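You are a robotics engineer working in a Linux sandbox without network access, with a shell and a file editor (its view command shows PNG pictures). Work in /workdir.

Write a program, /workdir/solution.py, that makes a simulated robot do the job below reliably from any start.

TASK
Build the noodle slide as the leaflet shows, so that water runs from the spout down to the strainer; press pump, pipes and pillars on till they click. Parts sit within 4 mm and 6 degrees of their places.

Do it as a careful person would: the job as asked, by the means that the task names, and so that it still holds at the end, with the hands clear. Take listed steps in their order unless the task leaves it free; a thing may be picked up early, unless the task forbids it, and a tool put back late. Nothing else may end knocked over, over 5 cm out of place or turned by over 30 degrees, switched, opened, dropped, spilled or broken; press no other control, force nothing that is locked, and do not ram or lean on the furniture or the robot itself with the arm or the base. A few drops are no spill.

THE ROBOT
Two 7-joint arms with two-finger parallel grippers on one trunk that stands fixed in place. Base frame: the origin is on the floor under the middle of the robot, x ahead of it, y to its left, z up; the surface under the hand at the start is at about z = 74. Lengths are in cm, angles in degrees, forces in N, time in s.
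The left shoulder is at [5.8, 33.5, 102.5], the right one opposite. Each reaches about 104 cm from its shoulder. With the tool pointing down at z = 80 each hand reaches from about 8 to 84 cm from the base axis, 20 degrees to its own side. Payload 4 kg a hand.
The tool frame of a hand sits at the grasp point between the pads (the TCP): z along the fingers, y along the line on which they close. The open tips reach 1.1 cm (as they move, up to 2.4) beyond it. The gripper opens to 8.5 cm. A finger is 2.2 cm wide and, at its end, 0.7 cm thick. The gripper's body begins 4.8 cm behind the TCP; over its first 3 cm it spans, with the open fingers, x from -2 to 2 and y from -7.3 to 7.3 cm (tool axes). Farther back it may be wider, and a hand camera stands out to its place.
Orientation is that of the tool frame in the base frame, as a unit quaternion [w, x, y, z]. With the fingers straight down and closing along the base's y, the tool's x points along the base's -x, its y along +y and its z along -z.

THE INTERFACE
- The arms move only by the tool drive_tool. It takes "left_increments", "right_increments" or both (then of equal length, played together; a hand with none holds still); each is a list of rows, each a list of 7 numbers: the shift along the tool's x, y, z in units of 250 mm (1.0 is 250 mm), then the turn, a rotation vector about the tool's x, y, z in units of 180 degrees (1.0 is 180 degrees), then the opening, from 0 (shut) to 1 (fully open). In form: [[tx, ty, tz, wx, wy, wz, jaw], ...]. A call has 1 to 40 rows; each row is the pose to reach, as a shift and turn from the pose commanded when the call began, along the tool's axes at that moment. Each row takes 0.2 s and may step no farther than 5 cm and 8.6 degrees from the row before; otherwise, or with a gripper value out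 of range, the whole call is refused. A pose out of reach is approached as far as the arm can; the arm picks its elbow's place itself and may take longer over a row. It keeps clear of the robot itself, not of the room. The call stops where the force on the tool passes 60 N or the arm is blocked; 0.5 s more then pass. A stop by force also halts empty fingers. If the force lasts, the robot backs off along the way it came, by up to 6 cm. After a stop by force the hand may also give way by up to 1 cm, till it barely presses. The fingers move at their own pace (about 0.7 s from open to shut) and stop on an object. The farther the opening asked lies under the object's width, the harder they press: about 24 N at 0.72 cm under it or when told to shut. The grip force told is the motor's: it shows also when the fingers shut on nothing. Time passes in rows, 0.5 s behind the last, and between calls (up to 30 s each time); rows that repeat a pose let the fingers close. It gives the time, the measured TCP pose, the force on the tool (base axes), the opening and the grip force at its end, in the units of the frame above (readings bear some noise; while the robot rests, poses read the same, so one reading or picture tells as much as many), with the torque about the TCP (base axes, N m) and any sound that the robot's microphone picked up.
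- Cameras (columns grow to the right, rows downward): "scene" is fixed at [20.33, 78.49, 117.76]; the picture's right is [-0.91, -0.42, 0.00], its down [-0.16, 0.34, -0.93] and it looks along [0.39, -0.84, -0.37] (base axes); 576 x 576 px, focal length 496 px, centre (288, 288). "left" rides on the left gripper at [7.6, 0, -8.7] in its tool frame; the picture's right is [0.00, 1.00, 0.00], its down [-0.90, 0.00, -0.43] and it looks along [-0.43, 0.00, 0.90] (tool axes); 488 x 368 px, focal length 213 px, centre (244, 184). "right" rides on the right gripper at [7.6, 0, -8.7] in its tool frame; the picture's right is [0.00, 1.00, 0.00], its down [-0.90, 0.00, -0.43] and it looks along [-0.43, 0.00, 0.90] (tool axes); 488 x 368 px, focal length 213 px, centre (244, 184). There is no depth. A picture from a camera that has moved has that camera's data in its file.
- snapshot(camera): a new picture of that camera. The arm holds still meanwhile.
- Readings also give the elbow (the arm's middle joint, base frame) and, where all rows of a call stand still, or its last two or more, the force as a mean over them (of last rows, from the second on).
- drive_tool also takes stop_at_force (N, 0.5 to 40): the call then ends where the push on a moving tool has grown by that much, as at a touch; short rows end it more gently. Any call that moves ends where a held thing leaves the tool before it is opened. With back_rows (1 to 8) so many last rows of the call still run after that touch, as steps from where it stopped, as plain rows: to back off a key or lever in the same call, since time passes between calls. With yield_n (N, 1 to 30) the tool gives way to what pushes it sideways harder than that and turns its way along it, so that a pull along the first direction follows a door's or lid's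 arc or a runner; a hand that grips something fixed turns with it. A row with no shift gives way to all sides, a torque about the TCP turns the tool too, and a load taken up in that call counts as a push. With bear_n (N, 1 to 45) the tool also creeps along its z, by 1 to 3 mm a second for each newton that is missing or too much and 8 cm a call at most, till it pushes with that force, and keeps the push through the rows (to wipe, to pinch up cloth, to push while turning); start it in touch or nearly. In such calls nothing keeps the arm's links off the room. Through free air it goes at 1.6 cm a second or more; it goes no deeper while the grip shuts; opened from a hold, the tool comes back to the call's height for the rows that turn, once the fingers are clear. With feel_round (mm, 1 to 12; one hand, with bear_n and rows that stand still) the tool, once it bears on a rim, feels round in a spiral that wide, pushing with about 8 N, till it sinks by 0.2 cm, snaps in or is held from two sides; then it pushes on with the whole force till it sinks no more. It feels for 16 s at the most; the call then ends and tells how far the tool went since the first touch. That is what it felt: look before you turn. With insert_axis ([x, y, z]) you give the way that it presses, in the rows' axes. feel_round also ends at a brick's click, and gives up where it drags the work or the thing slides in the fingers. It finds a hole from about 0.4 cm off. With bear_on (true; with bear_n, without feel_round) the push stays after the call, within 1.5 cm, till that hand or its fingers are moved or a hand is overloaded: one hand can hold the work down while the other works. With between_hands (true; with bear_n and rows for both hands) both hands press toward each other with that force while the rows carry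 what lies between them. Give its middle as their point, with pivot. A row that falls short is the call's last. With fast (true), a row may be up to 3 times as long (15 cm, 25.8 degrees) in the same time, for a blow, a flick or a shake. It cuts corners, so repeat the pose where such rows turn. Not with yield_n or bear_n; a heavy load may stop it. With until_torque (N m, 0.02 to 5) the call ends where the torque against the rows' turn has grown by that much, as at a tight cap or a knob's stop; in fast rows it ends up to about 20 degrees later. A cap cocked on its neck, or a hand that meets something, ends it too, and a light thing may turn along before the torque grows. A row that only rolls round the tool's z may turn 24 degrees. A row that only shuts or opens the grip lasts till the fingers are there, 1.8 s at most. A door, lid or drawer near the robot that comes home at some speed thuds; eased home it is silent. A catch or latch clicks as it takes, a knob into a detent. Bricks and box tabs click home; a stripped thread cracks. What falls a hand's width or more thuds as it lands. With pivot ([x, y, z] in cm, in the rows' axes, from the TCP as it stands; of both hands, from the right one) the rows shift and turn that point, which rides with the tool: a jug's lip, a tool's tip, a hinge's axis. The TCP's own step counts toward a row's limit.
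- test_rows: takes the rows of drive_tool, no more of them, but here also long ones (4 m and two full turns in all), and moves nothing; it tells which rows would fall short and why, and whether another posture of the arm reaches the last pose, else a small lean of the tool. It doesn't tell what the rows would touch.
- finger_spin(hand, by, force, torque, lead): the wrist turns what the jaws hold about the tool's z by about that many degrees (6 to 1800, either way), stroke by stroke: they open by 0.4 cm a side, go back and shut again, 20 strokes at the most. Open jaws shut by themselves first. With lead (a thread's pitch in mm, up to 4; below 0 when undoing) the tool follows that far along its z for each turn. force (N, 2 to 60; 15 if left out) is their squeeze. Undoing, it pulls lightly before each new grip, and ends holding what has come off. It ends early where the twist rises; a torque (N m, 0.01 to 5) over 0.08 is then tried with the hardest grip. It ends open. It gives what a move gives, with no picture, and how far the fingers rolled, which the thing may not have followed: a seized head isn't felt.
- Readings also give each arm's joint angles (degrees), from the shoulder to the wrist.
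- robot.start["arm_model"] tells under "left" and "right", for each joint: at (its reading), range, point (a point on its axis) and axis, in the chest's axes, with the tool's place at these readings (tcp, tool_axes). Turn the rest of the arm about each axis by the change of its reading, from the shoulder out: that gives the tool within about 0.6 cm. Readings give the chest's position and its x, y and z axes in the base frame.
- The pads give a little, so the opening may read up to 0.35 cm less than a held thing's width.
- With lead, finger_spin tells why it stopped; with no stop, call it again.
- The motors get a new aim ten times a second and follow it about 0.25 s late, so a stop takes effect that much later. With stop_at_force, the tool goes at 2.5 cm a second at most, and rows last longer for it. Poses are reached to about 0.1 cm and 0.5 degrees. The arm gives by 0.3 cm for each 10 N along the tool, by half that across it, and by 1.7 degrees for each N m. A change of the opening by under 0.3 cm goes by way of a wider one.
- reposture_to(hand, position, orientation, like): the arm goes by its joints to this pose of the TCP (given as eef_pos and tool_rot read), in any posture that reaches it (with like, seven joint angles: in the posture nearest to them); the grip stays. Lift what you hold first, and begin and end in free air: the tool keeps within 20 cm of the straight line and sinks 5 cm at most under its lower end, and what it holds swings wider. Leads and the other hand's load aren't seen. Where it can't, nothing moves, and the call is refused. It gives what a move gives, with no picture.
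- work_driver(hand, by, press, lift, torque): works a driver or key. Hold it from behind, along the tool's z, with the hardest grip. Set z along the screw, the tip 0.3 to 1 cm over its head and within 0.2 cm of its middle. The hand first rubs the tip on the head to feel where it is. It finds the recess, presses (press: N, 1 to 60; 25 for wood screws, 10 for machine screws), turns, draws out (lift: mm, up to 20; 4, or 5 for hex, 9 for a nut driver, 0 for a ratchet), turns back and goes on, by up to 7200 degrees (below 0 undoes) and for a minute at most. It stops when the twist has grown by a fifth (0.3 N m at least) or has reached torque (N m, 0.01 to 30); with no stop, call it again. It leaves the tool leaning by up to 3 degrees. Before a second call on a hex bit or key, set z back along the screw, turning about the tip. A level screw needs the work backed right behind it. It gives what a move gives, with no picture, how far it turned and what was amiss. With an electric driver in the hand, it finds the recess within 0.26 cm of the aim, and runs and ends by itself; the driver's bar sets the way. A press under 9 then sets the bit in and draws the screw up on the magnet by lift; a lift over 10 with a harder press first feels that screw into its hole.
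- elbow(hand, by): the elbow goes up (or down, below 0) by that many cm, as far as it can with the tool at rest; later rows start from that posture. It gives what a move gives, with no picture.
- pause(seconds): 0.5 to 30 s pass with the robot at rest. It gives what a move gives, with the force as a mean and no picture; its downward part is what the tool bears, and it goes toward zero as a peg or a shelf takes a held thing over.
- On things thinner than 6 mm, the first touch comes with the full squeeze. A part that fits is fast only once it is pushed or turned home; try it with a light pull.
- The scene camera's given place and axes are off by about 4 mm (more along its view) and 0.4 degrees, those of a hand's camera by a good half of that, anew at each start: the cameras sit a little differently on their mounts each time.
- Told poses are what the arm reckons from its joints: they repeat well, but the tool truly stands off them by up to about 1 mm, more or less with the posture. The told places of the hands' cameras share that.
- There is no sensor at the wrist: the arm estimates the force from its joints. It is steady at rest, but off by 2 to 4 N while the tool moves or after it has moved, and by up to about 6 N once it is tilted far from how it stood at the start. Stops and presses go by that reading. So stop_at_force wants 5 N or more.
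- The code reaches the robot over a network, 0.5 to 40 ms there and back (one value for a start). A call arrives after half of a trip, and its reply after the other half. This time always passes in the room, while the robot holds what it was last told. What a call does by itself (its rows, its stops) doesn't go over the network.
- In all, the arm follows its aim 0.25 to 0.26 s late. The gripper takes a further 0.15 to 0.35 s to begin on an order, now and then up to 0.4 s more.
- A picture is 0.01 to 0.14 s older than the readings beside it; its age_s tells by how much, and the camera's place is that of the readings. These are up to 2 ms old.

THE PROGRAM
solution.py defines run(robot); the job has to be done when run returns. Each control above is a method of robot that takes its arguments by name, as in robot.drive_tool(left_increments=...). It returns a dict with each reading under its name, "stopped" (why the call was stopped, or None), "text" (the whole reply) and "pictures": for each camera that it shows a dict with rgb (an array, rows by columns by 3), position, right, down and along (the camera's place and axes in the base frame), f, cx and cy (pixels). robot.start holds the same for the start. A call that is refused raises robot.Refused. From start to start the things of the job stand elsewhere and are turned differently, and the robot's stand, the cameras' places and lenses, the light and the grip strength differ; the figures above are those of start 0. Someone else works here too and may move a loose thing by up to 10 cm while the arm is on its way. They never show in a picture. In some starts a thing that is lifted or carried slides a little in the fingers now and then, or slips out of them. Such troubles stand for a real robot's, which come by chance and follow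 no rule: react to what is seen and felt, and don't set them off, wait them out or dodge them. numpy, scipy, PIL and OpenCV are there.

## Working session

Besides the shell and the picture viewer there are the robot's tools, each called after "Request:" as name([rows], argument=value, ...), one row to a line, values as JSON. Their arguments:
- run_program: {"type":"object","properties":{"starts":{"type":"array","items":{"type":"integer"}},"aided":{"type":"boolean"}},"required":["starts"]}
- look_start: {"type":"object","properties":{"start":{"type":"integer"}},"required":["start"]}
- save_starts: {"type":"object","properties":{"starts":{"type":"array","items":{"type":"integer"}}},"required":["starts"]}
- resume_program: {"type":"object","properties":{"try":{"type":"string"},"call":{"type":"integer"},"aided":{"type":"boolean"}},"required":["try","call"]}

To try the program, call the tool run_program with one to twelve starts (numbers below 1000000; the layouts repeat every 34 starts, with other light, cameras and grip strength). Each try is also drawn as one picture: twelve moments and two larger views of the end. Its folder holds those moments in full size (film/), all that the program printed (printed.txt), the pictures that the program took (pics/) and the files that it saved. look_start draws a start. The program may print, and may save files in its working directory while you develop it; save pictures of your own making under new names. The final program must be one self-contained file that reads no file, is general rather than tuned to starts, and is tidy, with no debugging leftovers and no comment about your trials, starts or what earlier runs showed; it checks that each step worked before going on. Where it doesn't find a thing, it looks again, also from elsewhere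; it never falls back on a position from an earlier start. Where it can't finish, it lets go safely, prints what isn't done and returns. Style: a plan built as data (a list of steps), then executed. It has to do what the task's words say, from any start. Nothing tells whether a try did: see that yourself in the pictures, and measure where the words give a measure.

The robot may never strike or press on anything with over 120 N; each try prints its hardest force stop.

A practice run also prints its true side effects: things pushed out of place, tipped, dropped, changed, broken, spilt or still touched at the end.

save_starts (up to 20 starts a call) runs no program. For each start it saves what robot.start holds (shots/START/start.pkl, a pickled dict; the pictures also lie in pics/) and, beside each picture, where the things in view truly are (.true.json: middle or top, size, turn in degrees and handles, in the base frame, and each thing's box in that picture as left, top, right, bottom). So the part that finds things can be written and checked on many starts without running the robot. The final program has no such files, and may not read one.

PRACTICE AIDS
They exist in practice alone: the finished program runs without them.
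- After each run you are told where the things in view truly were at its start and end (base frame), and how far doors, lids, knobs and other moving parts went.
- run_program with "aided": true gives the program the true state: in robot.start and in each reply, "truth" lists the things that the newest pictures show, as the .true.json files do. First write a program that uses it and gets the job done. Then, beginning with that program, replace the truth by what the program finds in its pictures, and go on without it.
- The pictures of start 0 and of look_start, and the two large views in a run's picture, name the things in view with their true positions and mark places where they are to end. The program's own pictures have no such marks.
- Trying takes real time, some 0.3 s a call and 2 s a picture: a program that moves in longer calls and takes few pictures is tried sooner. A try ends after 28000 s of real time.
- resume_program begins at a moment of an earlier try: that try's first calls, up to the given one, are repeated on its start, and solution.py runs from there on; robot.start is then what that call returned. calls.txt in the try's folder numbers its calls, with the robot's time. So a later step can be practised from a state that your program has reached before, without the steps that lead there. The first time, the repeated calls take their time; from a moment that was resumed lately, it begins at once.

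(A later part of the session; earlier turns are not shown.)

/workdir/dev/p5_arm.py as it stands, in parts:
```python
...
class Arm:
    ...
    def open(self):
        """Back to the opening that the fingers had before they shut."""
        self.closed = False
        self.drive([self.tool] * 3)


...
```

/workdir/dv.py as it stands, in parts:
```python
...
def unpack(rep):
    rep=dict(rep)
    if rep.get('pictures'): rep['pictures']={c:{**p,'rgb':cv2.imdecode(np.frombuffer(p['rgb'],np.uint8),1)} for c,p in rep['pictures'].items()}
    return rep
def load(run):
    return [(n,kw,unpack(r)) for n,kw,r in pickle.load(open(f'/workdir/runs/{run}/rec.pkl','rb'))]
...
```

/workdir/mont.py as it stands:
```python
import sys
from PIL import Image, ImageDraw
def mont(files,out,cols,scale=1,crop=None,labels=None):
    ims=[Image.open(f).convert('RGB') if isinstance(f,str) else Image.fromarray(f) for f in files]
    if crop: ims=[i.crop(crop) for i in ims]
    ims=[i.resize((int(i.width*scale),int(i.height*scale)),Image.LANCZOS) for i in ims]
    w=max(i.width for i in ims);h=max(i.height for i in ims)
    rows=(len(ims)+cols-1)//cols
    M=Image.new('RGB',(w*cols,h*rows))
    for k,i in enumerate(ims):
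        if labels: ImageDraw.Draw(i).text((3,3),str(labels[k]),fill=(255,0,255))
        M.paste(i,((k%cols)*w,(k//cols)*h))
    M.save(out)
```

Request:
run_program(starts=[37,44,47,49,50,51,53,70,73,75], aided=true)

```text
start 37: the program ran to its end; ended at 999 s after 444 calls; force stops 0; side effects: none; picture: runs/022_start37/film.png
truly, at the start (base frame, cm): green chute middle [40.5, 28.6, 76.4], turned -86.0 degrees; green chute middle [47.7, 41.3, 76.4], turned -93.0 degrees; green chute middle [54.6, 29.0, 76.4], turned -92.0 degrees; green chute middle [73.6, 33.3, 76.4], turned 18.0 degrees; blue filter sleeve middle [33.2, -15.5, 75.4], turned -73.0 degrees; water spout middle [34.1, 20.6, 75.6], turned 88.0 degrees; noodle strainer middle [48.5, -20.4, 76.0], turned -77.0 degrees; red relish pot middle [41.3, -30.7, 76.0], turned -98.0 degrees; red relish pot middle [39.7, -39.8, 76.0], turned -133.0 degrees; red pillar middle [68.1, -24.4, 82.4], turned -140.0 degrees; yellow pillar middle [61.2, -33.1, 80.4], turned -55.0 degrees; blue pillar middle [69.5, -12.9, 78.4], turned 23.0 degrees; white pillar middle [68.4, -30.2, 76.4], turned 86.0 degrees; little white pump middle [49.8, -32.7, 76.4], turned -174.0 degrees; long green pipe middle [54.9, -35.6, 79.9], turned -90.0 degrees; short brown pipe middle [59.9, -26.1, 78.3], turned 60.0 degrees
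truly, at the end (base frame, cm): green chute middle [40.5, 28.6, 76.4], turned -86.0 degrees; green chute middle [47.7, 41.3, 76.4], turned -93.0 degrees; green chute middle [54.6, 29.0, 76.4], turned -92.0 degrees; green chute middle [73.6, 33.3, 76.4], turned 18.0 degrees; blue filter sleeve middle [47.1, 6.2, 76.0], turned 5.0 degrees; water spout middle [34.1, 20.6, 75.6], turned 88.0 degrees; noodle strainer middle [42.5, 11.2, 76.6], turned -65.0 degrees; red relish pot middle [49.4, -0.9, 76.6], turned -38.0 degrees; red relish pot middle [55.0, 1.1, 76.6], turned -97.0 degrees; red pillar middle [34.8, -24.0, 82.4], turned -179.0 degrees; yellow pillar middle [61.2, -33.1, 80.4], turned -55.0 degrees; blue pillar middle [69.5, -12.9, 78.4], turned 23.0 degrees; white pillar middle [57.5, 6.0, 75.9], turned 174.0 degrees; little white pump middle [47.1, 6.1, 77.0], turned 174.0 degrees; long green pipe middle [47.1, 6.1, 83.9], turned -38.0 degrees; short brown pipe middle [59.9, -26.1, 78.3], turned 60.0 degrees
press the pump onto the round peg: the pump isn't where it was
press the pump onto the round peg: the pump slipped out of the fingers
press the white pillar onto the white peg: the white pillar slipped out of the fingers
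press the white pillar onto the white peg: no grip on the white pillar is within reach
press the white pillar onto the white peg: no grip on the white pillar is within reach
press the white pillar onto the white peg: no grip on the white pillar is within reach
press the white pillar onto the white peg: no grip on the white pillar is within reach
press the white pillar onto the white peg: no grip on the white pillar is within reach
press the white pillar onto the white peg: no grip on the white pillar is within reach
press the white pillar onto the white peg: no grip on the white pillar is within reach
press the white pillar onto the white peg: no grip on the white pillar is within reach
press the white pillar onto the white peg: no grip on the white pillar is within reach
press the white pillar onto the white peg: no grip on the white pillar is within reach
not done: press the white pillar onto the white peg
not done: press the blue pillar onto the blue peg
not done: press the yellow pillar onto the yellow peg
not done: press the red pillar onto the red peg
not done: set a chute on the white pillar
not done: set a chute on the blue pillar
not done: set a chute on the yellow pillar
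not done: set a chute on the red pillar
not done: press the brown pipe onto the green pipe
not done: set the spout on the brown pipe, over the top chute

start 44: the program ran to its end; ended at 881 s after 526 calls; force stops 0; side effects: none; picture: runs/022_start44/film.png
truly, at the start (base frame, cm): green chute middle [39.2, 34.7, 76.4], turned 113.0 degrees; green chute middle [49.8, 26.0, 76.4], turned 90.0 degrees; green chute middle [57.2, 28.2, 76.4], turned -84.0 degrees; green chute middle [71.8, 34.3, 76.4], turned -30.0 degrees; blue filter sleeve middle [37.3, -46.7, 75.4], turned -114.0 degrees; water spout middle [30.9, 1.0, 75.6], turned 157.0 degrees; noodle strainer middle [48.7, -24.2, 76.0], turned 166.0 degrees; red relish pot middle [58.2, -49.9, 76.0], turned -157.0 degrees; red relish pot middle [37.1, -38.4, 76.0], turned -49.0 degrees; red pillar middle [62.4, -30.1, 82.4], turned -60.0 degrees; yellow pillar middle [52.3, -32.6, 80.4], turned 18.0 degrees; blue pillar middle [33.1, -26.9, 78.4], turned -53.0 degrees; white pillar middle [70.7, -34.6, 76.4], turned -7.0 degrees; little white pump middle [31.9, -7.3, 76.4], turned -101.0 degrees; long green pipe middle [63.1, -39.1, 79.9], turned -122.0 degrees; short brown pipe middle [75.9, -39.1, 78.3], turned 15.0 degrees
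truly, at the end (base frame, cm): green chute middle [43.0, -1.3, 92.4], turned -90.0 degrees; green chute middle [49.8, -11.5, 88.4], turned 0.0 degrees; green chute middle [53.2, 5.5, 80.4], turned 180.0 degrees; green chute middle [60.0, -4.7, 84.4], turned 90.0 degrees; blue filter sleeve middle [47.1, 1.5, 76.0], turned -103.0 degrees; water spout middle [45.4, 3.2, 97.2], turned 134.0 degrees; noodle strainer middle [42.4, 6.5, 76.6], turned -108.0 degrees; red relish pot middle [49.3, -5.6, 76.6], turned -79.0 degrees; red relish pot middle [55.0, -3.4, 76.6], turned -4.0 degrees; red pillar middle [43.0, -1.4, 83.0], turned -90.0 degrees; yellow pillar middle [49.9, -11.5, 81.0], turned 89.0 degrees; blue pillar middle [60.0, -4.6, 79.0], turned -1.0 degrees; white pillar middle [53.1, 5.5, 77.0], turned 90.0 degrees; little white pump middle [47.0, 1.5, 77.0], turned -61.0 degrees; long green pipe middle [47.0, 1.5, 83.9], turned -60.0 degrees; short brown pipe middle [47.0, 1.5, 92.7], turned -91.0 degrees
set the strainer into the large ring: the strainer isn't where it was
press the white pillar onto the white peg: the white pillar slipped out of the fingers
press the brown pipe onto the green pipe: the brown pipe slipped out of the fingers
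press the brown pipe onto the green pipe: the brown pipe isn't to be seen

start 47: the program ran to its end; ended at 846 s after 486 calls; force stops 0; side effects: none; picture: runs/022_start47/film.png
truly, at the start (base frame, cm): green chute middle [41.0, 37.5, 76.4], turned -93.0 degrees; green chute middle [49.5, 38.9, 76.4], turned 96.0 degrees; green chute middle [59.1, 34.1, 76.4], turned -87.0 degrees; green chute middle [71.0, 40.0, 76.4], turned -72.0 degrees; blue filter sleeve middle [32.0, -4.2, 75.4], turned -59.0 degrees; water spout middle [29.7, 27.7, 75.6], turned -107.0 degrees; noodle strainer middle [75.6, -31.6, 76.0], turned -111.0 degrees; red relish pot middle [66.6, -22.1, 76.0], turned 87.0 degrees; red relish pot middle [32.2, -15.1, 76.0], turned 131.0 degrees; red pillar middle [51.4, -14.1, 82.4], turned -59.0 degrees; yellow pillar middle [70.5, -8.8, 80.4], turned 121.0 degrees; blue pillar middle [48.7, -28.0, 78.4], turned -126.0 degrees; white pillar middle [37.7, -42.3, 76.4], turned -8.0 degrees; little white pump middle [40.6, -14.4, 76.4], turned -51.0 degrees; long green pipe middle [55.2, -32.5, 79.9], turned -59.0 degrees; short brown pipe middle [57.2, -38.8, 78.3], turned 4.0 degrees
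truly, at the end (base frame, cm): green chute middle [41.0, 37.5, 76.4], turned -93.0 degrees; green chute middle [49.5, 38.9, 76.4], turned 96.0 degrees; green chute middle [59.1, 34.1, 76.4], turned -87.0 degrees; green chute middle [71.0, 40.0, 76.4], turned -72.0 degrees; blue filter sleeve middle [46.9, 11.3, 76.0], turned -37.0 degrees; water spout middle [29.7, 27.7, 75.6], turned -107.0 degrees; noodle strainer middle [42.2, 16.3, 76.6], turned 24.0 degrees; red relish pot middle [49.3, 4.4, 76.6], turned 136.0 degrees; red relish pot middle [54.7, 6.5, 76.6], turned -169.0 degrees; red pillar middle [51.4, -14.1, 82.4], turned -59.0 degrees; yellow pillar middle [34.7, -19.2, 80.4], turned 91.0 degrees; blue pillar middle [58.2, 7.2, 76.2], turned 166.0 degrees; white pillar middle [52.9, 15.4, 77.0], turned 90.0 degrees; little white pump middle [46.9, 11.4, 77.0], turned -11.0 degrees; long green pipe middle [46.9, 11.4, 83.9], turned -14.0 degrees; short brown pipe middle [57.2, -38.8, 78.3], turned 4.0 degrees
press the green pipe onto the pump: the green pipe slipped out of the fingers
press the white pillar onto the white peg: the right hand fell short of its aim
press the blue pillar onto the blue peg: the blue pillar slipped out of the fingers
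press the blue pillar onto the blue peg: the blue pillar isn't to be seen
press the blue pillar onto the blue peg: the blue pillar isn't to be seen
press the blue pillar onto the blue peg: no grip on the blue pillar is within reach
press the blue pillar onto the blue peg: no grip on the blue pillar is within reach
press the blue pillar onto the blue peg: no grip on the blue pillar is within reach
press the blue pillar onto the blue peg: no grip on the blue pillar is within reach
press the blue pillar onto the blue peg: no grip on the blue pillar is within reach
press the blue pillar onto the blue peg: no grip on the blue pillar is within reach
press the blue pillar onto the blue peg: no grip on the blue pillar is within reach
press the blue pillar onto the blue peg: no grip on the blue pillar is within reach
not done: press the blue pillar onto the blue peg
not done: press the yellow pillar onto the yellow peg
not done: press the red pillar onto the red peg
not done: set a chute on the white pillar
not done: set a chute on the blue pillar
not done: set a chute on the yellow pillar
not done: set a chute on the red pillar
not done: press the brown pipe onto the green pipe
not done: set the spout on the brown pipe, over the top chute

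start 49: the program ran to its end; ended at 719 s after 402 calls; force stops 0; side effects: none; picture: runs/022_start49/film.png
truly, at the start (base frame, cm): green chute middle [56.0, 35.4, 76.4], turned -86.0 degrees; green chute middle [63.2, 34.3, 76.4], turned 89.0 degrees; green chute middle [73.1, 28.1, 76.4], turned -80.0 degrees; green chute middle [86.1, 36.9, 76.4], turned 67.0 degrees; blue filter sleeve middle [64.6, -23.5, 75.4], turned 136.0 degrees; water spout middle [48.6, 31.5, 75.6], turned 84.0 degrees; noodle strainer middle [47.1, -10.1, 76.0], turned 4.0 degrees; red relish pot middle [68.1, -45.9, 76.0], turned 161.0 degrees; red relish pot middle [86.6, -40.0, 76.0], turned -32.0 degrees; red pillar middle [56.2, -24.0, 82.4], turned 155.0 degrees; yellow pillar middle [50.1, -22.0, 80.4], turned -157.0 degrees; blue pillar middle [68.6, -38.2, 78.4], turned -105.0 degrees; white pillar middle [75.4, -24.9, 76.4], turned -17.0 degrees; little white pump middle [55.9, -33.1, 76.4], turned 94.0 degrees; long green pipe middle [65.9, -31.5, 79.9], turned -69.0 degrees; short brown pipe middle [77.3, -35.1, 78.3], turned 72.0 degrees
truly, at the end (base frame, cm): green chute middle [56.0, 35.4, 76.4], turned -86.0 degrees; green chute middle [63.2, 34.3, 76.4], turned 89.0 degrees; green chute middle [73.1, 28.1, 76.4], turned -80.0 degrees; green chute middle [86.1, 36.9, 76.4], turned 67.0 degrees; blue filter sleeve middle [62.1, 6.5, 76.0], turned 146.0 degrees; water spout middle [48.6, 31.5, 75.6], turned 84.0 degrees; noodle strainer middle [57.3, 11.6, 76.6], turned -18.0 degrees; red relish pot middle [64.4, -0.6, 76.6], turned -92.0 degrees; red relish pot middle [69.8, 1.6, 76.6], turned 4.0 degrees; red pillar middle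 [56.2, -24.0, 82.4], turned 155.0 degrees; yellow pillar middle [50.1, -22.0, 80.4], turned -157.0 degrees; blue pillar middle [68.6, -38.2, 78.4], turned -105.0 degrees; white pillar middle [78.2, 0.7, 75.9], turned -100.0 degrees; little white pump middle [62.0, 6.5, 77.0], turned 109.0 degrees; long green pipe middle [62.0, 6.5, 83.9], turned -45.0 degrees; short brown pipe middle [77.3, -35.1, 78.3], turned 72.0 degrees
slip the blue sleeve over the pump: the blue sleeve isn't where it was
press the white pillar onto the white peg: the white pillar slipped out of the fingers
press the white pillar onto the white peg: no grip on the white pillar is within reach
press the white pillar onto the white peg: no grip on the white pillar is within reach
press the white pillar onto the white peg: no grip on the white pillar is within reach
press the white pillar onto the white peg: no grip on the white pillar is within reach
press the white pillar onto the white peg: no grip on the white pillar is within reach
press the white pillar onto the white peg: no grip on the white pillar is within reach
press the white pillar onto the white peg: no grip on the white pillar is within reach
press the white pillar onto the white peg: no grip on the white pillar is within reach
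press the white pillar onto the white peg: no grip on the white pillar is within reach
press the white pillar onto the white peg: no grip on the white pillar is within reach
press the white pillar onto the white peg: no grip on the white pillar is within reach
not done: press the white pillar onto the white peg
not done: press the blue pillar onto the blue peg
not done: press the yellow pillar onto the yellow peg
not done: press the red pillar onto the red peg
not done: set a chute on the white pillar
not done: set a chute on the blue pillar
not done: set a chute on the yellow pillar
not done: set a chute on the red pillar
not done: press the brown pipe onto the green pipe
not done: set the spout on the brown pipe, over the top chute

start 50: the program ran to its end; ended at 1004 s after 600 calls; force stops 0; side effects: none; picture: runs/022_start50/film.png
truly, at the start (base frame, cm): green chute middle [50.8, 25.3, 76.4], turned -80.0 degrees; green chute middle [58.6, 24.8, 76.4], turned 90.0 degrees; green chute middle [66.1, 28.2, 76.4], turned -90.0 degrees; green chute middle [79.5, 35.7, 76.4], turned 23.0 degrees; blue filter sleeve middle [85.2, -39.8, 75.4], turned -36.0 degrees; water spout middle [42.0, 21.6, 75.6], turned 100.0 degrees; noodle strainer middle [50.2, -27.8, 76.0], turned -70.0 degrees; red relish pot middle [64.9, -31.2, 76.0], turned -4.0 degrees; red relish pot middle [43.3, -39.8, 76.0], turned -125.0 degrees; red pillar middle [42.7, -47.2, 82.4], turned -72.0 degrees; yellow pillar middle [78.0, -23.3, 80.4], turned -84.0 degrees; blue pillar middle [50.6, -39.3, 78.4], turned -66.0 degrees; white pillar middle [43.0, 7.8, 76.4], turned 14.0 degrees; little white pump middle [42.0, -14.1, 76.4], turned -9.0 degrees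; long green pipe middle [67.7, -42.3, 79.9], turned -79.0 degrees; short brown pipe middle [58.3, -40.4, 78.3], turned 167.0 degrees
truly, at the end (base frame, cm): green chute middle [63.1, 5.4, 80.4], turned 180.0 degrees; green chute middle [69.9, -4.7, 84.4], turned 89.0 degrees; green chute middle [52.9, -1.3, 92.4], turned -90.0 degrees; green chute middle [59.8, -11.6, 88.4], turned 0.0 degrees; blue filter sleeve middle [56.9, 1.5, 76.0], turned -32.0 degrees; water spout middle [55.3, 3.1, 97.2], turned 135.0 degrees; noodle strainer middle [52.3, 6.5, 76.6], turned -127.0 degrees; red relish pot middle [59.2, -5.6, 76.6], turned -17.0 degrees; red relish pot middle [64.9, -3.4, 76.6], turned -143.0 degrees; red pillar middle [53.0, -1.4, 83.0], turned -90.0 degrees; yellow pillar middle [59.8, -11.5, 81.0], turned -90.0 degrees; blue pillar middle [69.9, -4.7, 79.0], turned -91.0 degrees; white pillar middle [63.1, 5.5, 77.0], turned -1.0 degrees; little white pump middle [57.0, 1.5, 77.0], turned 27.0 degrees; long green pipe middle [57.0, 1.5, 83.9], turned 164.0 degrees; short brown pipe middle [57.0, 1.5, 92.7], turned 166.0 degrees
press the green pipe onto the pump: the right hand fell short of its aim
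press the green pipe onto the pump: the green pipe slipped out of the fingers
press the green pipe onto the pump: the fingers missed the red pot
set a red pot into the near ring: the fingers missed the red pot
press the green pipe onto the pump: the green pipe isn't to be seen
press the white pillar onto the white peg: the white pillar slipped out of the fingers
set a chute on the blue pillar: the chute isn't where it was

start 51: the program ran to its end; ended at 701 s after 435 calls; force stops 0; side effects: none; picture: runs/022_start51/film.png
truly, at the start (base frame, cm): green chute middle [45.6, 39.5, 76.4], turned -93.0 degrees; green chute middle [53.6, 34.5, 76.4], turned 87.0 degrees; green chute middle [67.0, 35.9, 76.4], turned -86.0 degrees; green chute middle [77.9, 41.2, 76.4], turned -104.0 degrees; blue filter sleeve middle [39.9, -15.1, 75.4], turned 82.0 degrees; water spout middle [36.7, 19.0, 75.6], turned 92.0 degrees; noodle strainer middle [51.2, -16.9, 76.0], turned 180.0 degrees; red relish pot middle [65.7, -21.5, 76.0], turned 150.0 degrees; red relish pot middle [51.4, -34.9, 76.0], turned -179.0 degrees; red pillar middle [64.7, -12.3, 82.4], turned -69.0 degrees; yellow pillar middle [79.0, -27.3, 80.4], turned -142.0 degrees; blue pillar middle [75.6, -14.0, 78.4], turned -43.0 degrees; white pillar middle [64.4, -38.6, 76.4], turned -155.0 degrees; little white pump middle [43.7, -26.7, 76.4], turned -15.0 degrees; long green pipe middle [58.1, -32.4, 79.9], turned -58.0 degrees; short brown pipe middle [67.4, -28.2, 78.3], turned -79.0 degrees
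truly, at the end (base frame, cm): green chute middle [58.2, 15.4, 80.4], turned 180.0 degrees; green chute middle [54.8, -1.5, 88.4], turned 0.0 degrees; green chute middle [65.0, 5.3, 84.4], turned 90.0 degrees; green chute middle [48.0, 8.7, 92.4], turned -90.0 degrees; blue filter sleeve middle [52.0, 11.5, 76.0], turned 129.0 degrees; water spout middle [50.3, 13.1, 97.2], turned 136.0 degrees; noodle strainer middle [47.4, 16.5, 76.6], turned 117.0 degrees; red relish pot middle [59.9, 6.6, 76.6], turned -156.0 degrees; red relish pot middle [54.3, 4.4, 76.6], turned -101.0 degrees; red pillar middle [48.0, 8.6, 83.0], turned -90.0 degrees; yellow pillar middle [54.9, -1.5, 81.0], turned 179.0 degrees; blue pillar middle [65.0, 5.4, 79.0], turned -90.0 degrees; white pillar middle [58.1, 15.5, 77.0], turned -180.0 degrees; little white pump middle [52.0, 11.5, 77.0], turned 24.0 degrees; long green pipe middle [52.0, 11.5, 83.9], turned -13.0 degrees; short brown pipe middle [52.0, 11.5, 92.7], turned -79.0 degrees
press the pump onto the round peg: the pump slipped out of the fingers
press the pump onto the round peg: the pump slipped out of the fingers

start 53: the program ran to its end; ended at 845 s after 457 calls; force stops 0; side effects: none; picture: runs/022_start53/film.png
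truly, at the start (base frame, cm): green chute middle [41.3, 24.3, 76.4], turned -97.0 degrees; green chute middle [48.6, 25.4, 76.4], turned 90.0 degrees; green chute middle [57.2, 27.2, 76.4], turned -94.0 degrees; green chute middle [74.4, 33.0, 76.4], turned 150.0 degrees; blue filter sleeve middle [32.8, -15.5, 75.4], turned -115.0 degrees; water spout middle [32.1, 23.7, 75.6], turned -71.0 degrees; noodle strainer middle [52.7, -28.1, 76.0], turned 79.0 degrees; red relish pot middle [34.3, -48.2, 76.0], turned -49.0 degrees; red relish pot middle [68.5, -44.3, 76.0], turned 12.0 degrees; red pillar middle [62.6, -28.1, 82.4], turned 161.0 degrees; yellow pillar middle [44.2, -43.0, 80.4], turned -19.0 degrees; blue pillar middle [50.5, -39.3, 78.4], turned 95.0 degrees; white pillar middle [40.7, -24.4, 76.4], turned 126.0 degrees; little white pump middle [32.8, -7.6, 76.4], turned -127.0 degrees; long green pipe middle [61.8, -35.1, 79.9], turned -96.0 degrees; short brown pipe middle [33.3, -31.8, 78.3], turned 134.0 degrees
truly, at the end (base frame, cm): green chute middle [41.3, 24.3, 76.4], turned -97.0 degrees; green chute middle [48.6, 25.4, 76.4], turned 90.0 degrees; green chute middle [57.2, 27.2, 76.4], turned -94.0 degrees; green chute middle [74.4, 33.0, 76.4], turned 150.0 degrees; blue filter sleeve middle [47.0, 1.4, 76.0], turned -63.0 degrees; water spout middle [32.1, 23.7, 75.6], turned -71.0 degrees; noodle strainer middle [42.3, 6.5, 76.6], turned -13.0 degrees; red relish pot middle [54.9, -3.4, 76.6], turned 3.0 degrees; red relish pot middle [49.3, -5.6, 76.6], turned 83.0 degrees; red pillar middle [62.6, -28.1, 82.4], turned 161.0 degrees; yellow pillar middle [44.2, -43.0, 80.4], turned -19.0 degrees; blue pillar middle [50.5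, -39.3, 78.4], turned 95.0 degrees; white pillar middle [40.7, -24.4, 76.4], turned 126.0 degrees; little white pump middle [47.0, 1.5, 77.0], turned -111.0 degrees; long green pipe middle [47.0, 1.5, 83.9], turned -77.0 degrees; short brown pipe middle [33.3, -31.8, 78.3], turned 134.0 degrees
slip the blue sleeve over the pump: the blue sleeve isn't where it was
press the green pipe onto the pump: the green pipe slipped out of the fingers
press the green pipe onto the pump: the hand touched something on its way to the green pipe
press the green pipe onto the pump: the hand touched something on its way to the green pipe
press the green pipe onto the pump: the green pipe isn't where it was
press the green pipe onto the pump: the green pipe isn't where it was
press the green pipe onto the pump: the green pipe isn't where it was
press the green pipe onto the pump: the green pipe isn't where it was
press the green pipe onto the pump: the green pipe isn't where it was
press the green pipe onto the pump: the green pipe isn't where it was
press the green pipe onto the pump: the hand touched something on its way to the green pipe
press the green pipe onto the pump: the green pipe isn't where it was
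press the green pipe onto the pump: the green pipe isn't where it was
not done: press the green pipe onto the pump
not done: press the white pillar onto the white peg
not done: press the blue pillar onto the blue peg
not done: press the yellow pillar onto the yellow peg
not done: press the red pillar onto the red peg
not done: set a chute on the white pillar
not done: set a chute on the blue pillar
not done: set a chute on the yellow pillar
not done: set a chute on the red pillar
not done: press the brown pipe onto the green pipe
not done: set the spout on the brown pipe, over the top chute

start 70: the program ran to its end; ended at 618 s after 465 calls; force stops 0; side effects: none; picture: runs/022_start70/film.png
truly, at the start (base frame, cm): green chute middle [37.2, 39.9, 76.4], turned 118.0 degrees; green chute middle [48.6, 30.4, 76.4], turned 90.0 degrees; green chute middle [55.7, 40.8, 76.4], turned 87.0 degrees; green chute middle [64.0, 28.6, 76.4], turned 91.0 degrees; blue filter sleeve middle [38.3, -46.6, 75.4], turned -27.0 degrees; water spout middle [30.0, 13.8, 75.6], turned -137.0 degrees; noodle strainer middle [56.3, -40.3, 76.0], turned -175.0 degrees; red relish pot middle [40.4, -25.5, 76.0], turned 28.0 degrees; red relish pot middle [37.4, -35.0, 76.0], turned -84.0 degrees; red pillar middle [73.3, -17.9, 82.4], turned -4.0 degrees; yellow pillar middle [54.5, -24.1, 80.4], turned -17.0 degrees; blue pillar middle [67.2, -33.7, 78.4], turned -129.0 degrees; white pillar middle [81.1, -24.0, 76.4], turned -61.0 degrees; little white pump middle [33.1, -21.7, 76.4], turned -26.0 degrees; long green pipe middle [50.4, -30.1, 79.9], turned -101.0 degrees; short brown pipe middle [62.7, -19.3, 78.3], turned 86.0 degrees
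truly, at the end (base frame, cm): green chute middle [37.2, 39.9, 76.4], turned 118.0 degrees; green chute middle [48.6, 30.4, 76.4], turned 90.0 degrees; green chute middle [55.7, 40.8, 76.4], turned 87.0 degrees; green chute middle [64.0, 28.6, 76.4], turned 91.0 degrees; blue filter sleeve middle [46.9, 6.4, 76.0], turned -26.0 degrees; water spout middle [30.0, 13.8, 75.6], turned -137.0 degrees; noodle strainer middle [42.3, 11.5, 76.6], turned 146.0 degrees; red relish pot middle [49.3, -0.6, 76.6], turned 78.0 degrees; red relish pot middle [54.9, 1.6, 76.6], turned -55.0 degrees; red pillar middle [83.8, -17.2, 75.3], turned -175.0 degrees; yellow pillar middle [49.8, -6.5, 81.0], turned 0.0 degrees; blue pillar middle [59.9, 0.4, 79.0], turned -90.0 degrees; white pillar middle [53.1, 10.5, 77.0], turned -180.0 degrees; little white pump middle [46.9, 6.5, 77.0], turned 26.0 degrees; long green pipe middle [46.9, 6.5, 83.9], turned -67.0 degrees; short brown pipe middle [58.8, -24.2, 78.3], turned 90.0 degrees
press the red pillar onto the red peg: the red pillar slipped out of the fingers
not done: press the red pillar onto the red peg
not done: set a chute on the white pillar
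not done: set a chute on the blue pillar
not done: set a chute on the yellow pillar
not done: set a chute on the red pillar
not done: press the brown pipe onto the green pipe
not done: set the spout on the brown pipe, over the top chute

start 73: the program ran to its end; ended at 618 s after 396 calls; force stops 0; side effects: none; picture: runs/022_start73/film.png
truly, at the start (base frame, cm): green chute middle [36.3, 18.6, 76.4], turned -96.0 degrees; green chute middle [50.4, 27.2, 76.4], turned 70.0 degrees; green chute middle [60.8, 24.8, 76.4], turned -91.0 degrees; green chute middle [73.5, 33.1, 76.4], turned 46.0 degrees; blue filter sleeve middle [43.2, -35.7, 75.4], turned 43.0 degrees; water spout middle [39.2, 33.3, 75.6], turned 25.0 degrees; noodle strainer middle [48.0, -23.8, 76.0], turned -86.0 degrees; red relish pot middle [70.7, -43.2, 76.0], turned 160.0 degrees; red relish pot middle [45.1, -44.4, 76.0], turned -8.0 degrees; red pillar middle [75.0, -3.4, 82.4], turned -52.0 degrees; yellow pillar middle [66.0, -22.7, 80.4], turned 129.0 degrees; blue pillar middle [50.8, -37.0, 78.4], turned -161.0 degrees; white pillar middle [38.0, -46.6, 76.4], turned 112.0 degrees; little white pump middle [60.7, -33.0, 76.4], turned 9.0 degrees; long green pipe middle [58.1, -26.7, 79.9], turned -72.0 degrees; short brown pipe middle [68.8, -35.2, 78.3], turned 41.0 degrees
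truly, at the end (base frame, cm): green chute middle [58.1, 5.5, 80.4], turned 180.0 degrees; green chute middle [48.0, -1.3, 92.4], turned -90.0 degrees; green chute middle [64.9, -4.7, 84.4], turned 90.0 degrees; green chute middle [54.7, -11.4, 88.4], turned 0.0 degrees; blue filter sleeve middle [51.9, 1.5, 76.0], turned 54.0 degrees; water spout middle [50.2, 3.2, 97.2], turned 137.0 degrees; noodle strainer middle [47.3, 6.6, 76.6], turned 171.0 degrees; red relish pot middle [59.9, -3.3, 76.6], turned -147.0 degrees; red relish pot middle [54.3, -5.5, 76.6], turned 60.0 degrees; red pillar middle [47.9, -1.4, 83.0], turned -90.0 degrees; yellow pillar middle [54.8, -11.5, 81.0], turned 90.0 degrees; blue pillar middle [64.9, -4.6, 79.0], turned -90.0 degrees; white pillar middle [58.0, 5.5, 77.0], turned 180.0 degrees; little white pump middle [51.9, 1.5, 77.0], turned 14.0 degrees; long green pipe middle [51.9, 1.5, 83.9], turned -48.0 degrees; short brown pipe middle [51.9, 1.5, 92.7], turned 44.0 degrees
press the yellow pillar onto the yellow peg: the yellow pillar slipped out of the fingers

start 75: the program ran to its end; ended at 779 s after 474 calls; force stops 0; side effects: none; picture: runs/022_start75/film.png
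truly, at the start (base frame, cm): green chute middle [41.9, 1.0, 76.4], turned -99.0 degrees; green chute middle [53.5, 18.9, 76.4], turned 83.0 degrees; green chute middle [62.1, 20.1, 76.4], turned -93.0 degrees; green chute middle [70.9, 20.1, 76.4], turned 77.0 degrees; blue filter sleeve middle [69.1, -38.6, 75.4], turned -51.0 degrees; water spout middle [45.0, 28.4, 75.6], turned 68.0 degrees; noodle strainer middle [48.3, -54.6, 76.0], turned 11.0 degrees; red relish pot middle [76.5, -40.1, 76.0], turned -6.0 degrees; red relish pot middle [44.3, -27.5, 76.0], turned 169.0 degrees; red pillar middle [86.3, -42.6, 82.4], turned -33.0 degrees; yellow pillar middle [46.1, -34.6, 80.4], turned 99.0 degrees; blue pillar middle [80.9, -23.4, 78.4], turned -72.0 degrees; white pillar middle [58.1, -33.1, 76.4], turned 117.0 degrees; little white pump middle [41.4, -41.8, 76.4], turned -97.0 degrees; long green pipe middle [60.9, -47.0, 79.9], turned -93.0 degrees; short brown pipe middle [74.0, -52.4, 78.3], turned 153.0 degrees
truly, at the end (base frame, cm): green chute middle [69.9, -9.8, 84.4], turned 91.0 degrees; green chute middle [63.0, 0.2, 80.4], turned -180.0 degrees; green chute middle [59.8, -16.8, 88.4], turned 1.0 degrees; green chute middle [52.8, -6.7, 92.4], turned -89.0 degrees; blue filter sleeve middle [56.8, -3.8, 76.0], turned -67.0 degrees; water spout middle [55.2, -2.2, 97.2], turned 136.0 degrees; noodle strainer middle [52.1, 1.2, 76.6], turned 0.0 degrees; red relish pot middle [59.2, -10.8, 76.6], turned 94.0 degrees; red relish pot middle [64.8, -8.6, 76.6], turned 149.0 degrees; red pillar middle [52.8, -6.7, 83.0], turned 0.0 degrees; yellow pillar middle [59.9, -16.8, 81.0], turned 90.0 degrees; blue pillar middle [69.9, -9.8,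 79.0], turned -89.0 degrees; white pillar middle [62.9, 0.3, 77.0], turned 90.0 degrees; little white pump middle [56.8, -3.8, 77.0], turned -108.0 degrees; long green pipe middle [56.8, -3.8, 83.9], turned -88.0 degrees; short brown pipe middle [56.8, -3.8, 92.7], turned 174.0 degrees
press the pump onto the round peg: the pump slipped out of the fingers
press the green pipe onto the pump: the green pipe slipped out of the fingers
```

```bash
cd /workdir; for r in 37 47 49 53 70; do echo == $r; grep "TEST DROP\|thud\|plan_detour ->\|fell short" runs/022_start$r/trace.txt | grep -v "!! [psf]" | cut -c1-185 | head -9; grep "find_parts" runs/022_start$r/trace.txt | tail -1 | cut -c1-330; done; cat > t47.py <<'E'
from dv import *
# t47.py run ... : the last survey picture that shows the basin best
ims=[];lab=[]
for a in sys.argv[1:]:
    run,x,y=a.split(':');L=pickle.load(open(f'runs/{run}/rec.pkl','rb'));tgt=np.array([float(x),float(y),76]);c=[]
    for k in range(len(L)-1,len(L)-45,-1):
        if L[k][0]=='snapshot':
            s=L[k][2]['pictures'][L[k][1]['camera']];v=tgt-s['position'];d=v@s['along']
            u=np.array([v@s['right'],v@s['down']])/d*s['f']+(s['cx'],s['cy'])
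            if d>0 and 70<u[0]<418 and 50<u[1]<215: c.append((np.linalg.norm(v),k,u))
    for _,k,u in sorted(c,key=lambda t:t[0])[:1]:
        im=unpack(L[k][2])['pictures'][L[k][1]['camera']]['rgb'];u=u.astype(int)
        ims.append(np.ascontiguousarray(im[max(u[1]-75,0):u[1]+75,max(u[0]-85,0):u[0]+85]));lab.append(f'{run} {k}')
mont(ims,'v/a.png',3,2.4,labels=lab)
E
python t47.py 022_start37:57.5:6 022_start47:58.2:7.2 022_start49:78.2:0.7 022_start53:47:1.5 022_start70:80:-17.2
```

```text
== 37
[80] TEST DROP pump [46.92  6.39 82.79]
[221]     plan_detour -> (T(1.2 right red pillar <[ 67.98 -24.43  74.  ] yaw40.1 lean0.0> tilt12 o3.5 [ 0.  0. 13.] 180 180) <[ 34.76 -23.97  74.  ] yaw0.0 lean0.0>)  
[252] TEST DROP white pillar [53.08  9.91 82.98]
[442]     find_parts ->  chute:[47.7 41.1] chute:[54.6 28.8] chute:[40.6 28.5] chute:[73.6 33.2] red pillar:[ 34.7 -24.1] yellow pillar:[ 61.1 -33.2] blue pillar:[ 69.4 -12.9] brown pipe:[ 59.8 -26.2] spout:[34.1 18.2] white pillar:[57.7  8.3] 
== 47
[156] TEST DROP green pipe [ 55.34 -32.57  90.65]
[216]    !! attempt the right hand fell short of its aim
[274]       {} -> [58.57, 1.04, 99.44] F[-0.4, -2.9, 1.3] w3.48  thud
[274] TEST DROP blue pillar [58.57  1.04 99.44]
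[333]     plan_detour -> (T(1.5 right yellow pillar <[70.52 -8.83 74.  ] yaw29.7 lean0.0> tilt0 o3.5 [0. 0. 9.] 180 180) <[ 34.67 -19.25  74.  ] yaw0.0 lean0.0>)  
[484]     find_parts ->  chute:[70.9 39.8] chute:[49.5 38.9] chute:[59.1 34. ] chute:[41.  37.4] red pillar:[ 51.4 -14.2] yellow pillar:[ 34.7 -19.3] blue pillar:[58.2  2.7] brown pipe:[ 57.3 -39. ] spout:[30.3 29.9] 
== 49
[196]       {} -> [71.13, -3.68, 92.91] F[1.7, 0.8, -0.2] w4.74  thud
[196] TEST DROP white pillar [71.13 -3.68 92.91]
[400]     find_parts ->  chute:[63.2 34.3] chute:[73.1 28. ] chute:[56.1 35.3] chute:[86.1 36.9] red pillar:[ 56.2 -24.1] yellow pillar:[ 50.  -22.1] blue pillar:[ 68.6 -38.2] brown pipe:[ 77.3 -35.2] spout:[48.5 29.1] white pillar:[77.7 -1.7] 
== 53
[181] TEST DROP green pipe [46.8   1.16 94.54]
[450]     find_parts ->  chute:[74.2 32.8] chute:[57.1 27. ] chute:[48.6 25.4] chute:[41.2 24.1] red pillar:[ 62.6 -28.2] yellow pillar:[ 44.1 -43. ] blue pillar:[ 50.4 -39.4] brown pipe:[ 33.3 -31.9] green pipe:[46.5  1.7] spout:[31.3 25.8] white pillar:[ 40.7 -24.4] 10s
== 70
[232] TEST DROP red pillar [ 73.22 -17.99  92.04]
[253]     plan_detour -> (T(0.0 right brown pipe <[ 62.58 -19.33  74.  ] yaw-15.1 lean0.0> tilt0 o3.3 [0.  0.  5.2] 210 195) <[ 58.62 -24.14  74.  ] yaw0.0 lean0.0>)  
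[272]     plan_detour -> (T(0.0 right brown pipe <[ 58.68 -24.14  74.  ] yaw-165.0 lean0.0> tilt0 o3.3 [0.  0.  5.2] 0 195) <[ 58.62 -24.14  74.  ] yaw0.0 lean0.0>)  
[291]     plan_detour -> (T(0.0 right brown pipe <[ 58.63 -24.14  74.  ] yaw-165.0 lean0.0> tilt0 o3.3 [0.  0.  5.2] 0 195) <[ 58.62 -24.14  74.  ] yaw0.0 lean0.0>)  
[310]     plan_detour -> (T(0.0 right brown pipe <[ 58.72 -24.16  74.  ] yaw-165.0 lean0.0> tilt0 o3.3 [0.  0.  5.2] 0 195) <[ 58.62 -24.14  74.  ] yaw0.0 lean0.0>)  
[329]     plan_detour -> (T(0.0 right brown pipe <[ 58.58 -24.11  74.  ] yaw-165.0 lean0.0> tilt0 o3.3 [0.  0.  5.2] 0 195) <[ 58.62 -24.14  74.  ] yaw0.0 lean0.0>)  
[348]     plan_detour -> (T(0.0 right brown pipe <[ 58.8  -24.12  74.  ] yaw-165.0 lean0.0> tilt0 o3.3 [0.  0.  5.2] 0 195) <[ 58.62 -24.14  74.  ] yaw0.0 lean0.0>)  
[366]     plan_detour -> (T(0.0 right brown pipe <[ 58.66 -24.1   74.  ] yaw-165.0 lean0.0> tilt0 o3.3 [0.  0.  5.2] 0 195) <[ 58.62 -24.14  74.  ] yaw0.0 lean0.0>)  
[385]     plan_detour -> (T(0.0 right brown pipe <[ 58.7  -24.21  74.  ] yaw-165.0 lean0.0> tilt0 o3.3 [0.  0.  5.2] 0 195) <[ 58.62 -24.14  74.  ] yaw0.0 lean0.0>)  
[253]     find_parts ->  chute:[48.5 30.4] chute:[37.  39.8] chute:[55.7 40.8] chute:[63.9 28.7] red pillar:[ 75.2 -18. ] brown pipe:[ 62.6 -19.3] spout:[31.6 15.3] 9s
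```

View /workdir/v/a.png

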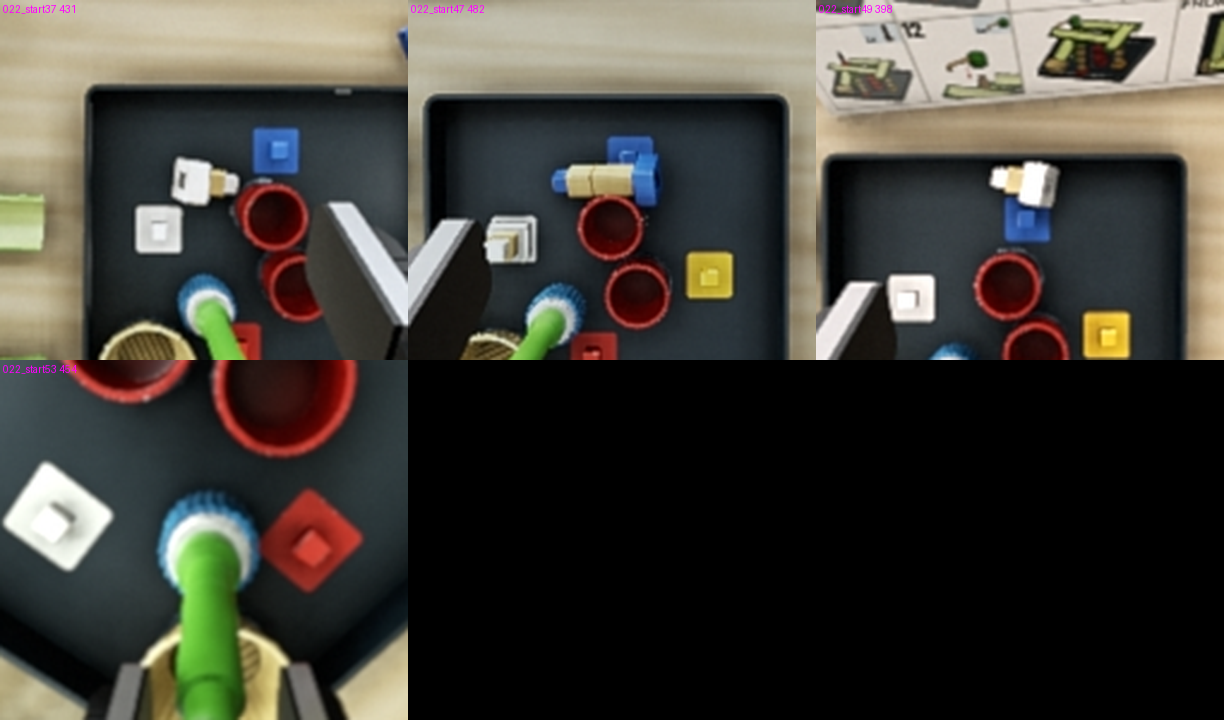

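```bash
cd /workdir && ls && wc -l dev/*.py && cat mk.sh && cat dev/rec.py
```

```text
chk.py
close.pkl
dev
dev_016
dv.py
e.py
ed.py
fake.py
lab_start.pkl
mk.sh
mont.py
mount0.pkl
o1.txt
o2.txt
o3.txt
o4.txt
pics
runs
shots
solution.py
spout.pkl
spout_scan.npy
spout_scan2.npy
start0
t1.py
t10.py
t11.py
t12.py
t13.py
t14.py
t15.py
t16.py
t17.py
t18.py
t19.py
t2.py
t20.py
t21.py
t22.py
t23.py
t24.py
t25.py
t26.py
t27.py
t28.py
t29.py
t3.py
t30.py
t31.py
t32.py
t33.py
t34.py
t35.py
t36.py
t37.py
t38.py
t39.py
t4.py
t40.py
t41.py
t42.py
t43.py
t44.py
t45.py
t46.py
t47.py
t5.py
t6.py
t7.py
t8.py
t9.py
util.py
v
   69 dev/base.py
   19 dev/e1.py
   54 dev/e2.py
   34 dev/e3.py
   42 dev/e4.py
   19 dev/e5.py
   13 dev/e6.py
  152 dev/p1_shapes.py
  156 dev/p2_kit.py
  255 dev/p3_sight.py
   84 dev/p4_search.py
  146 dev/p5_arm.py
  247 dev/p6_scene.py
  181 dev/p7_plan.py
  277 dev/p8_build.py
   82 dev/rec.py
 1830 total
#!/bin/bash
cd /workdir; cat dev/p1_shapes.py dev/p2_kit.py dev/p3_sight.py dev/p4_search.py dev/p5_arm.py dev/p6_scene.py dev/p7_plan.py dev/p8_build.py > solution.py
[ "$1" = final ] || cat dev/rec.py >> solution.py
python -c "import solution" && wc -l solution.py


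import pickle, time, traceback
np.set_printoptions(precision=2, suppress=True, linewidth=200)
TRACE = []
class Recorder:
    def __init__(s, robot):
        s._r = robot; s.start = robot.start; s.Refused = robot.Refused; s.log = [('start', {}, s._pack(robot.start))]
    def _pack(s, rep):
        rep = dict(rep)
        if rep.get('pictures'):
            rep['pictures'] = {c: {**p, 'rgb': cv2.imencode('.png', np.asarray(p['rgb']))[1].tobytes()} for c, p in rep['pictures'].items()}
        return rep
    def __getattr__(s, name):
        def call(**kw):
            rep = getattr(s._r, name)(**kw); s.log.append((name, kw, s._pack(rep)))
            opts = {k: v for k, v in kw.items() if not k.endswith('increments') and k not in ('camera', 'insert_axis')}
            if name == 'drive_tool' and (opts or rep.get('stopped') or rep.get('heard')):
                h = 'left' if 'left_increments' in kw else 'right'
                say(f"      {opts} -> {rep.get(h + '_eef_pos')} F{rep.get(h + '_force')} w{rep.get(h + '_grip_width')} {(rep.get('stopped') or '')[:70]} {rep.get('heard') or ''}")
            return rep
        return call
def say(*a): TRACE.append(f'[{len(REC.log) - 1}] ' + ' '.join(map(str, a)))
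def show(v):
    if isinstance(v, np.ndarray) and v.shape == (4, 4): return f'<{v[:3, 3]} yaw{heading(v):.1f} lean{lean(v):.1f}>'
    if isinstance(v, Transfer): return f'T({v.cost:.1f} {v.arm.name} {v.part.kind.name} {show(v.part.pose)} tilt{lean(v.grip.pose @ DOWN):.0f} o{v.grip.opening:.1f} {v.grip.pose[:3, 3]} {v.pick_spin} {v.place_spin})'
    if isinstance(v, Step): return v.text
    if isinstance(v, Part): return v.kind.name
    if isinstance(v, Arm): return v.name
    if isinstance(v, (tuple, list)): return '(' + ' '.join(map(show, v)) + ')'
    if isinstance(v, (float, np.floating)): return f'{v:.2f}'
    if isinstance(v, (Picture, Builder, Scene)): return ''
    return str(v)
def spy(owner, name, before=False, after=None):
    get, put = (owner.get, owner.__setitem__) if isinstance(owner, dict) else (lambda n: getattr(owner, n, None), lambda n, v: setattr(owner, n, v))
    f = get(name)
    if f is None: return
    def g(*a, **k):
        if before: say(name, *map(show, a))
        t = time.time()
        try: r = f(*a, **k)
        except Setback as e:
            say('   !!', name, e); raise
        if not before or r is not None or after: say('   ', name, '->', show(r) if r is not None else '', after(*a) if after else '', f'{time.time() - t:.0f}s' if time.time() - t > 3 else '')
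        return r
    put(name, g)
spy(Builder, 'attempt', True)
spy(Builder, 'look_again', True)
spy(Arm, 'unwind', after=lambda a: a.joints)
spy(Scene, 'misfit')
spy(Builder, 'fit_part')
spy(Builder, 'pick', True, lambda b, t, *a: f'w{t.arm.width} hold {show(t.grip.pose @ t.arm.hold) if t.arm.held else None}')
spy(Builder, 'set_down')
_mh = Builder.measure_hold
def measure_hold(b, arm, picture):
    old = arm.hold; r = _mh(b, arm, picture); d = arm.hold @ inverse(old)
    say('    check_hold -> (' + str(np.r_[d[:3, 3], rotation_vector(d)]), '%.2f)' % fit(arm.held.kind.mesh, [picture], lambda x: [inverse(picture.pose) @ arm.tool @ arm.hold], [1])[1]); return r
Builder.measure_hold = measure_hold
RATE, LEFT = 0.35, [2]
_travel = Builder.travel
def travel(b, arm, goal, opening=None):
    rng = np.random.default_rng(int(abs(arm.tool[0, 3] * 1000 + arm.tool[1, 3] * 77)))
    if arm.held and LEFT[0] and any(s.clicks and s.kind is arm.held.kind for s in PLAN) and distance(arm.tool, goal) > 8 and rng.random() < RATE:
        LEFT[0] -= 1
        way = sum(map(list, plan_way(arm, goal, arm.opening, b.scene.points(arm.held))), []); k = rng.integers(1, len(way))
        arm.drive(way[:k]); arm.closed = False; arm.drive(way[k:k + 1] * 2); say('TEST DROP', arm.held.kind.name, arm.tool[:3, 3]); arm.shut(); arm.check_grip()
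    _travel(b, arm, goal, opening)
Builder.travel = travel
spy(Builder, 'seat', after=lambda b, arm, step, spin: 'gap %.2f' % (arm.tool - b.scene.basin @ step.place @ turn(z=spin) @ inverse(arm.hold))[2, 3])
spy(globals(), 'plan_detour')
spy(Scene, 'relocate', after=lambda s, p, *a: p.kind.name + show(p.pose))
spy(Scene, 'track_basin', after=lambda s, *a: show(s.basin))
spy(Scene, 'calibrate', after=lambda s, arms, p: show(s.basin) + str(arms[0].mount) + str(arms[1].mount))
spy(Scene, 'find_parts', after=lambda s, *a: ' '.join(f'{p.kind.name}:{None if p.pose is None else p.pose[:2, 3].round(1)}' for p in s.loose()))
_run = run
def run(robot):
    global REC
    REC = Recorder(robot)
    try: _run(REC)
    except BaseException: say(traceback.format_exc()); raise
    finally:
        pickle.dump(REC.log, open('rec.pkl', 'wb')); open('trace.txt', 'w').write('\n'.join(TRACE) + '\n')
```

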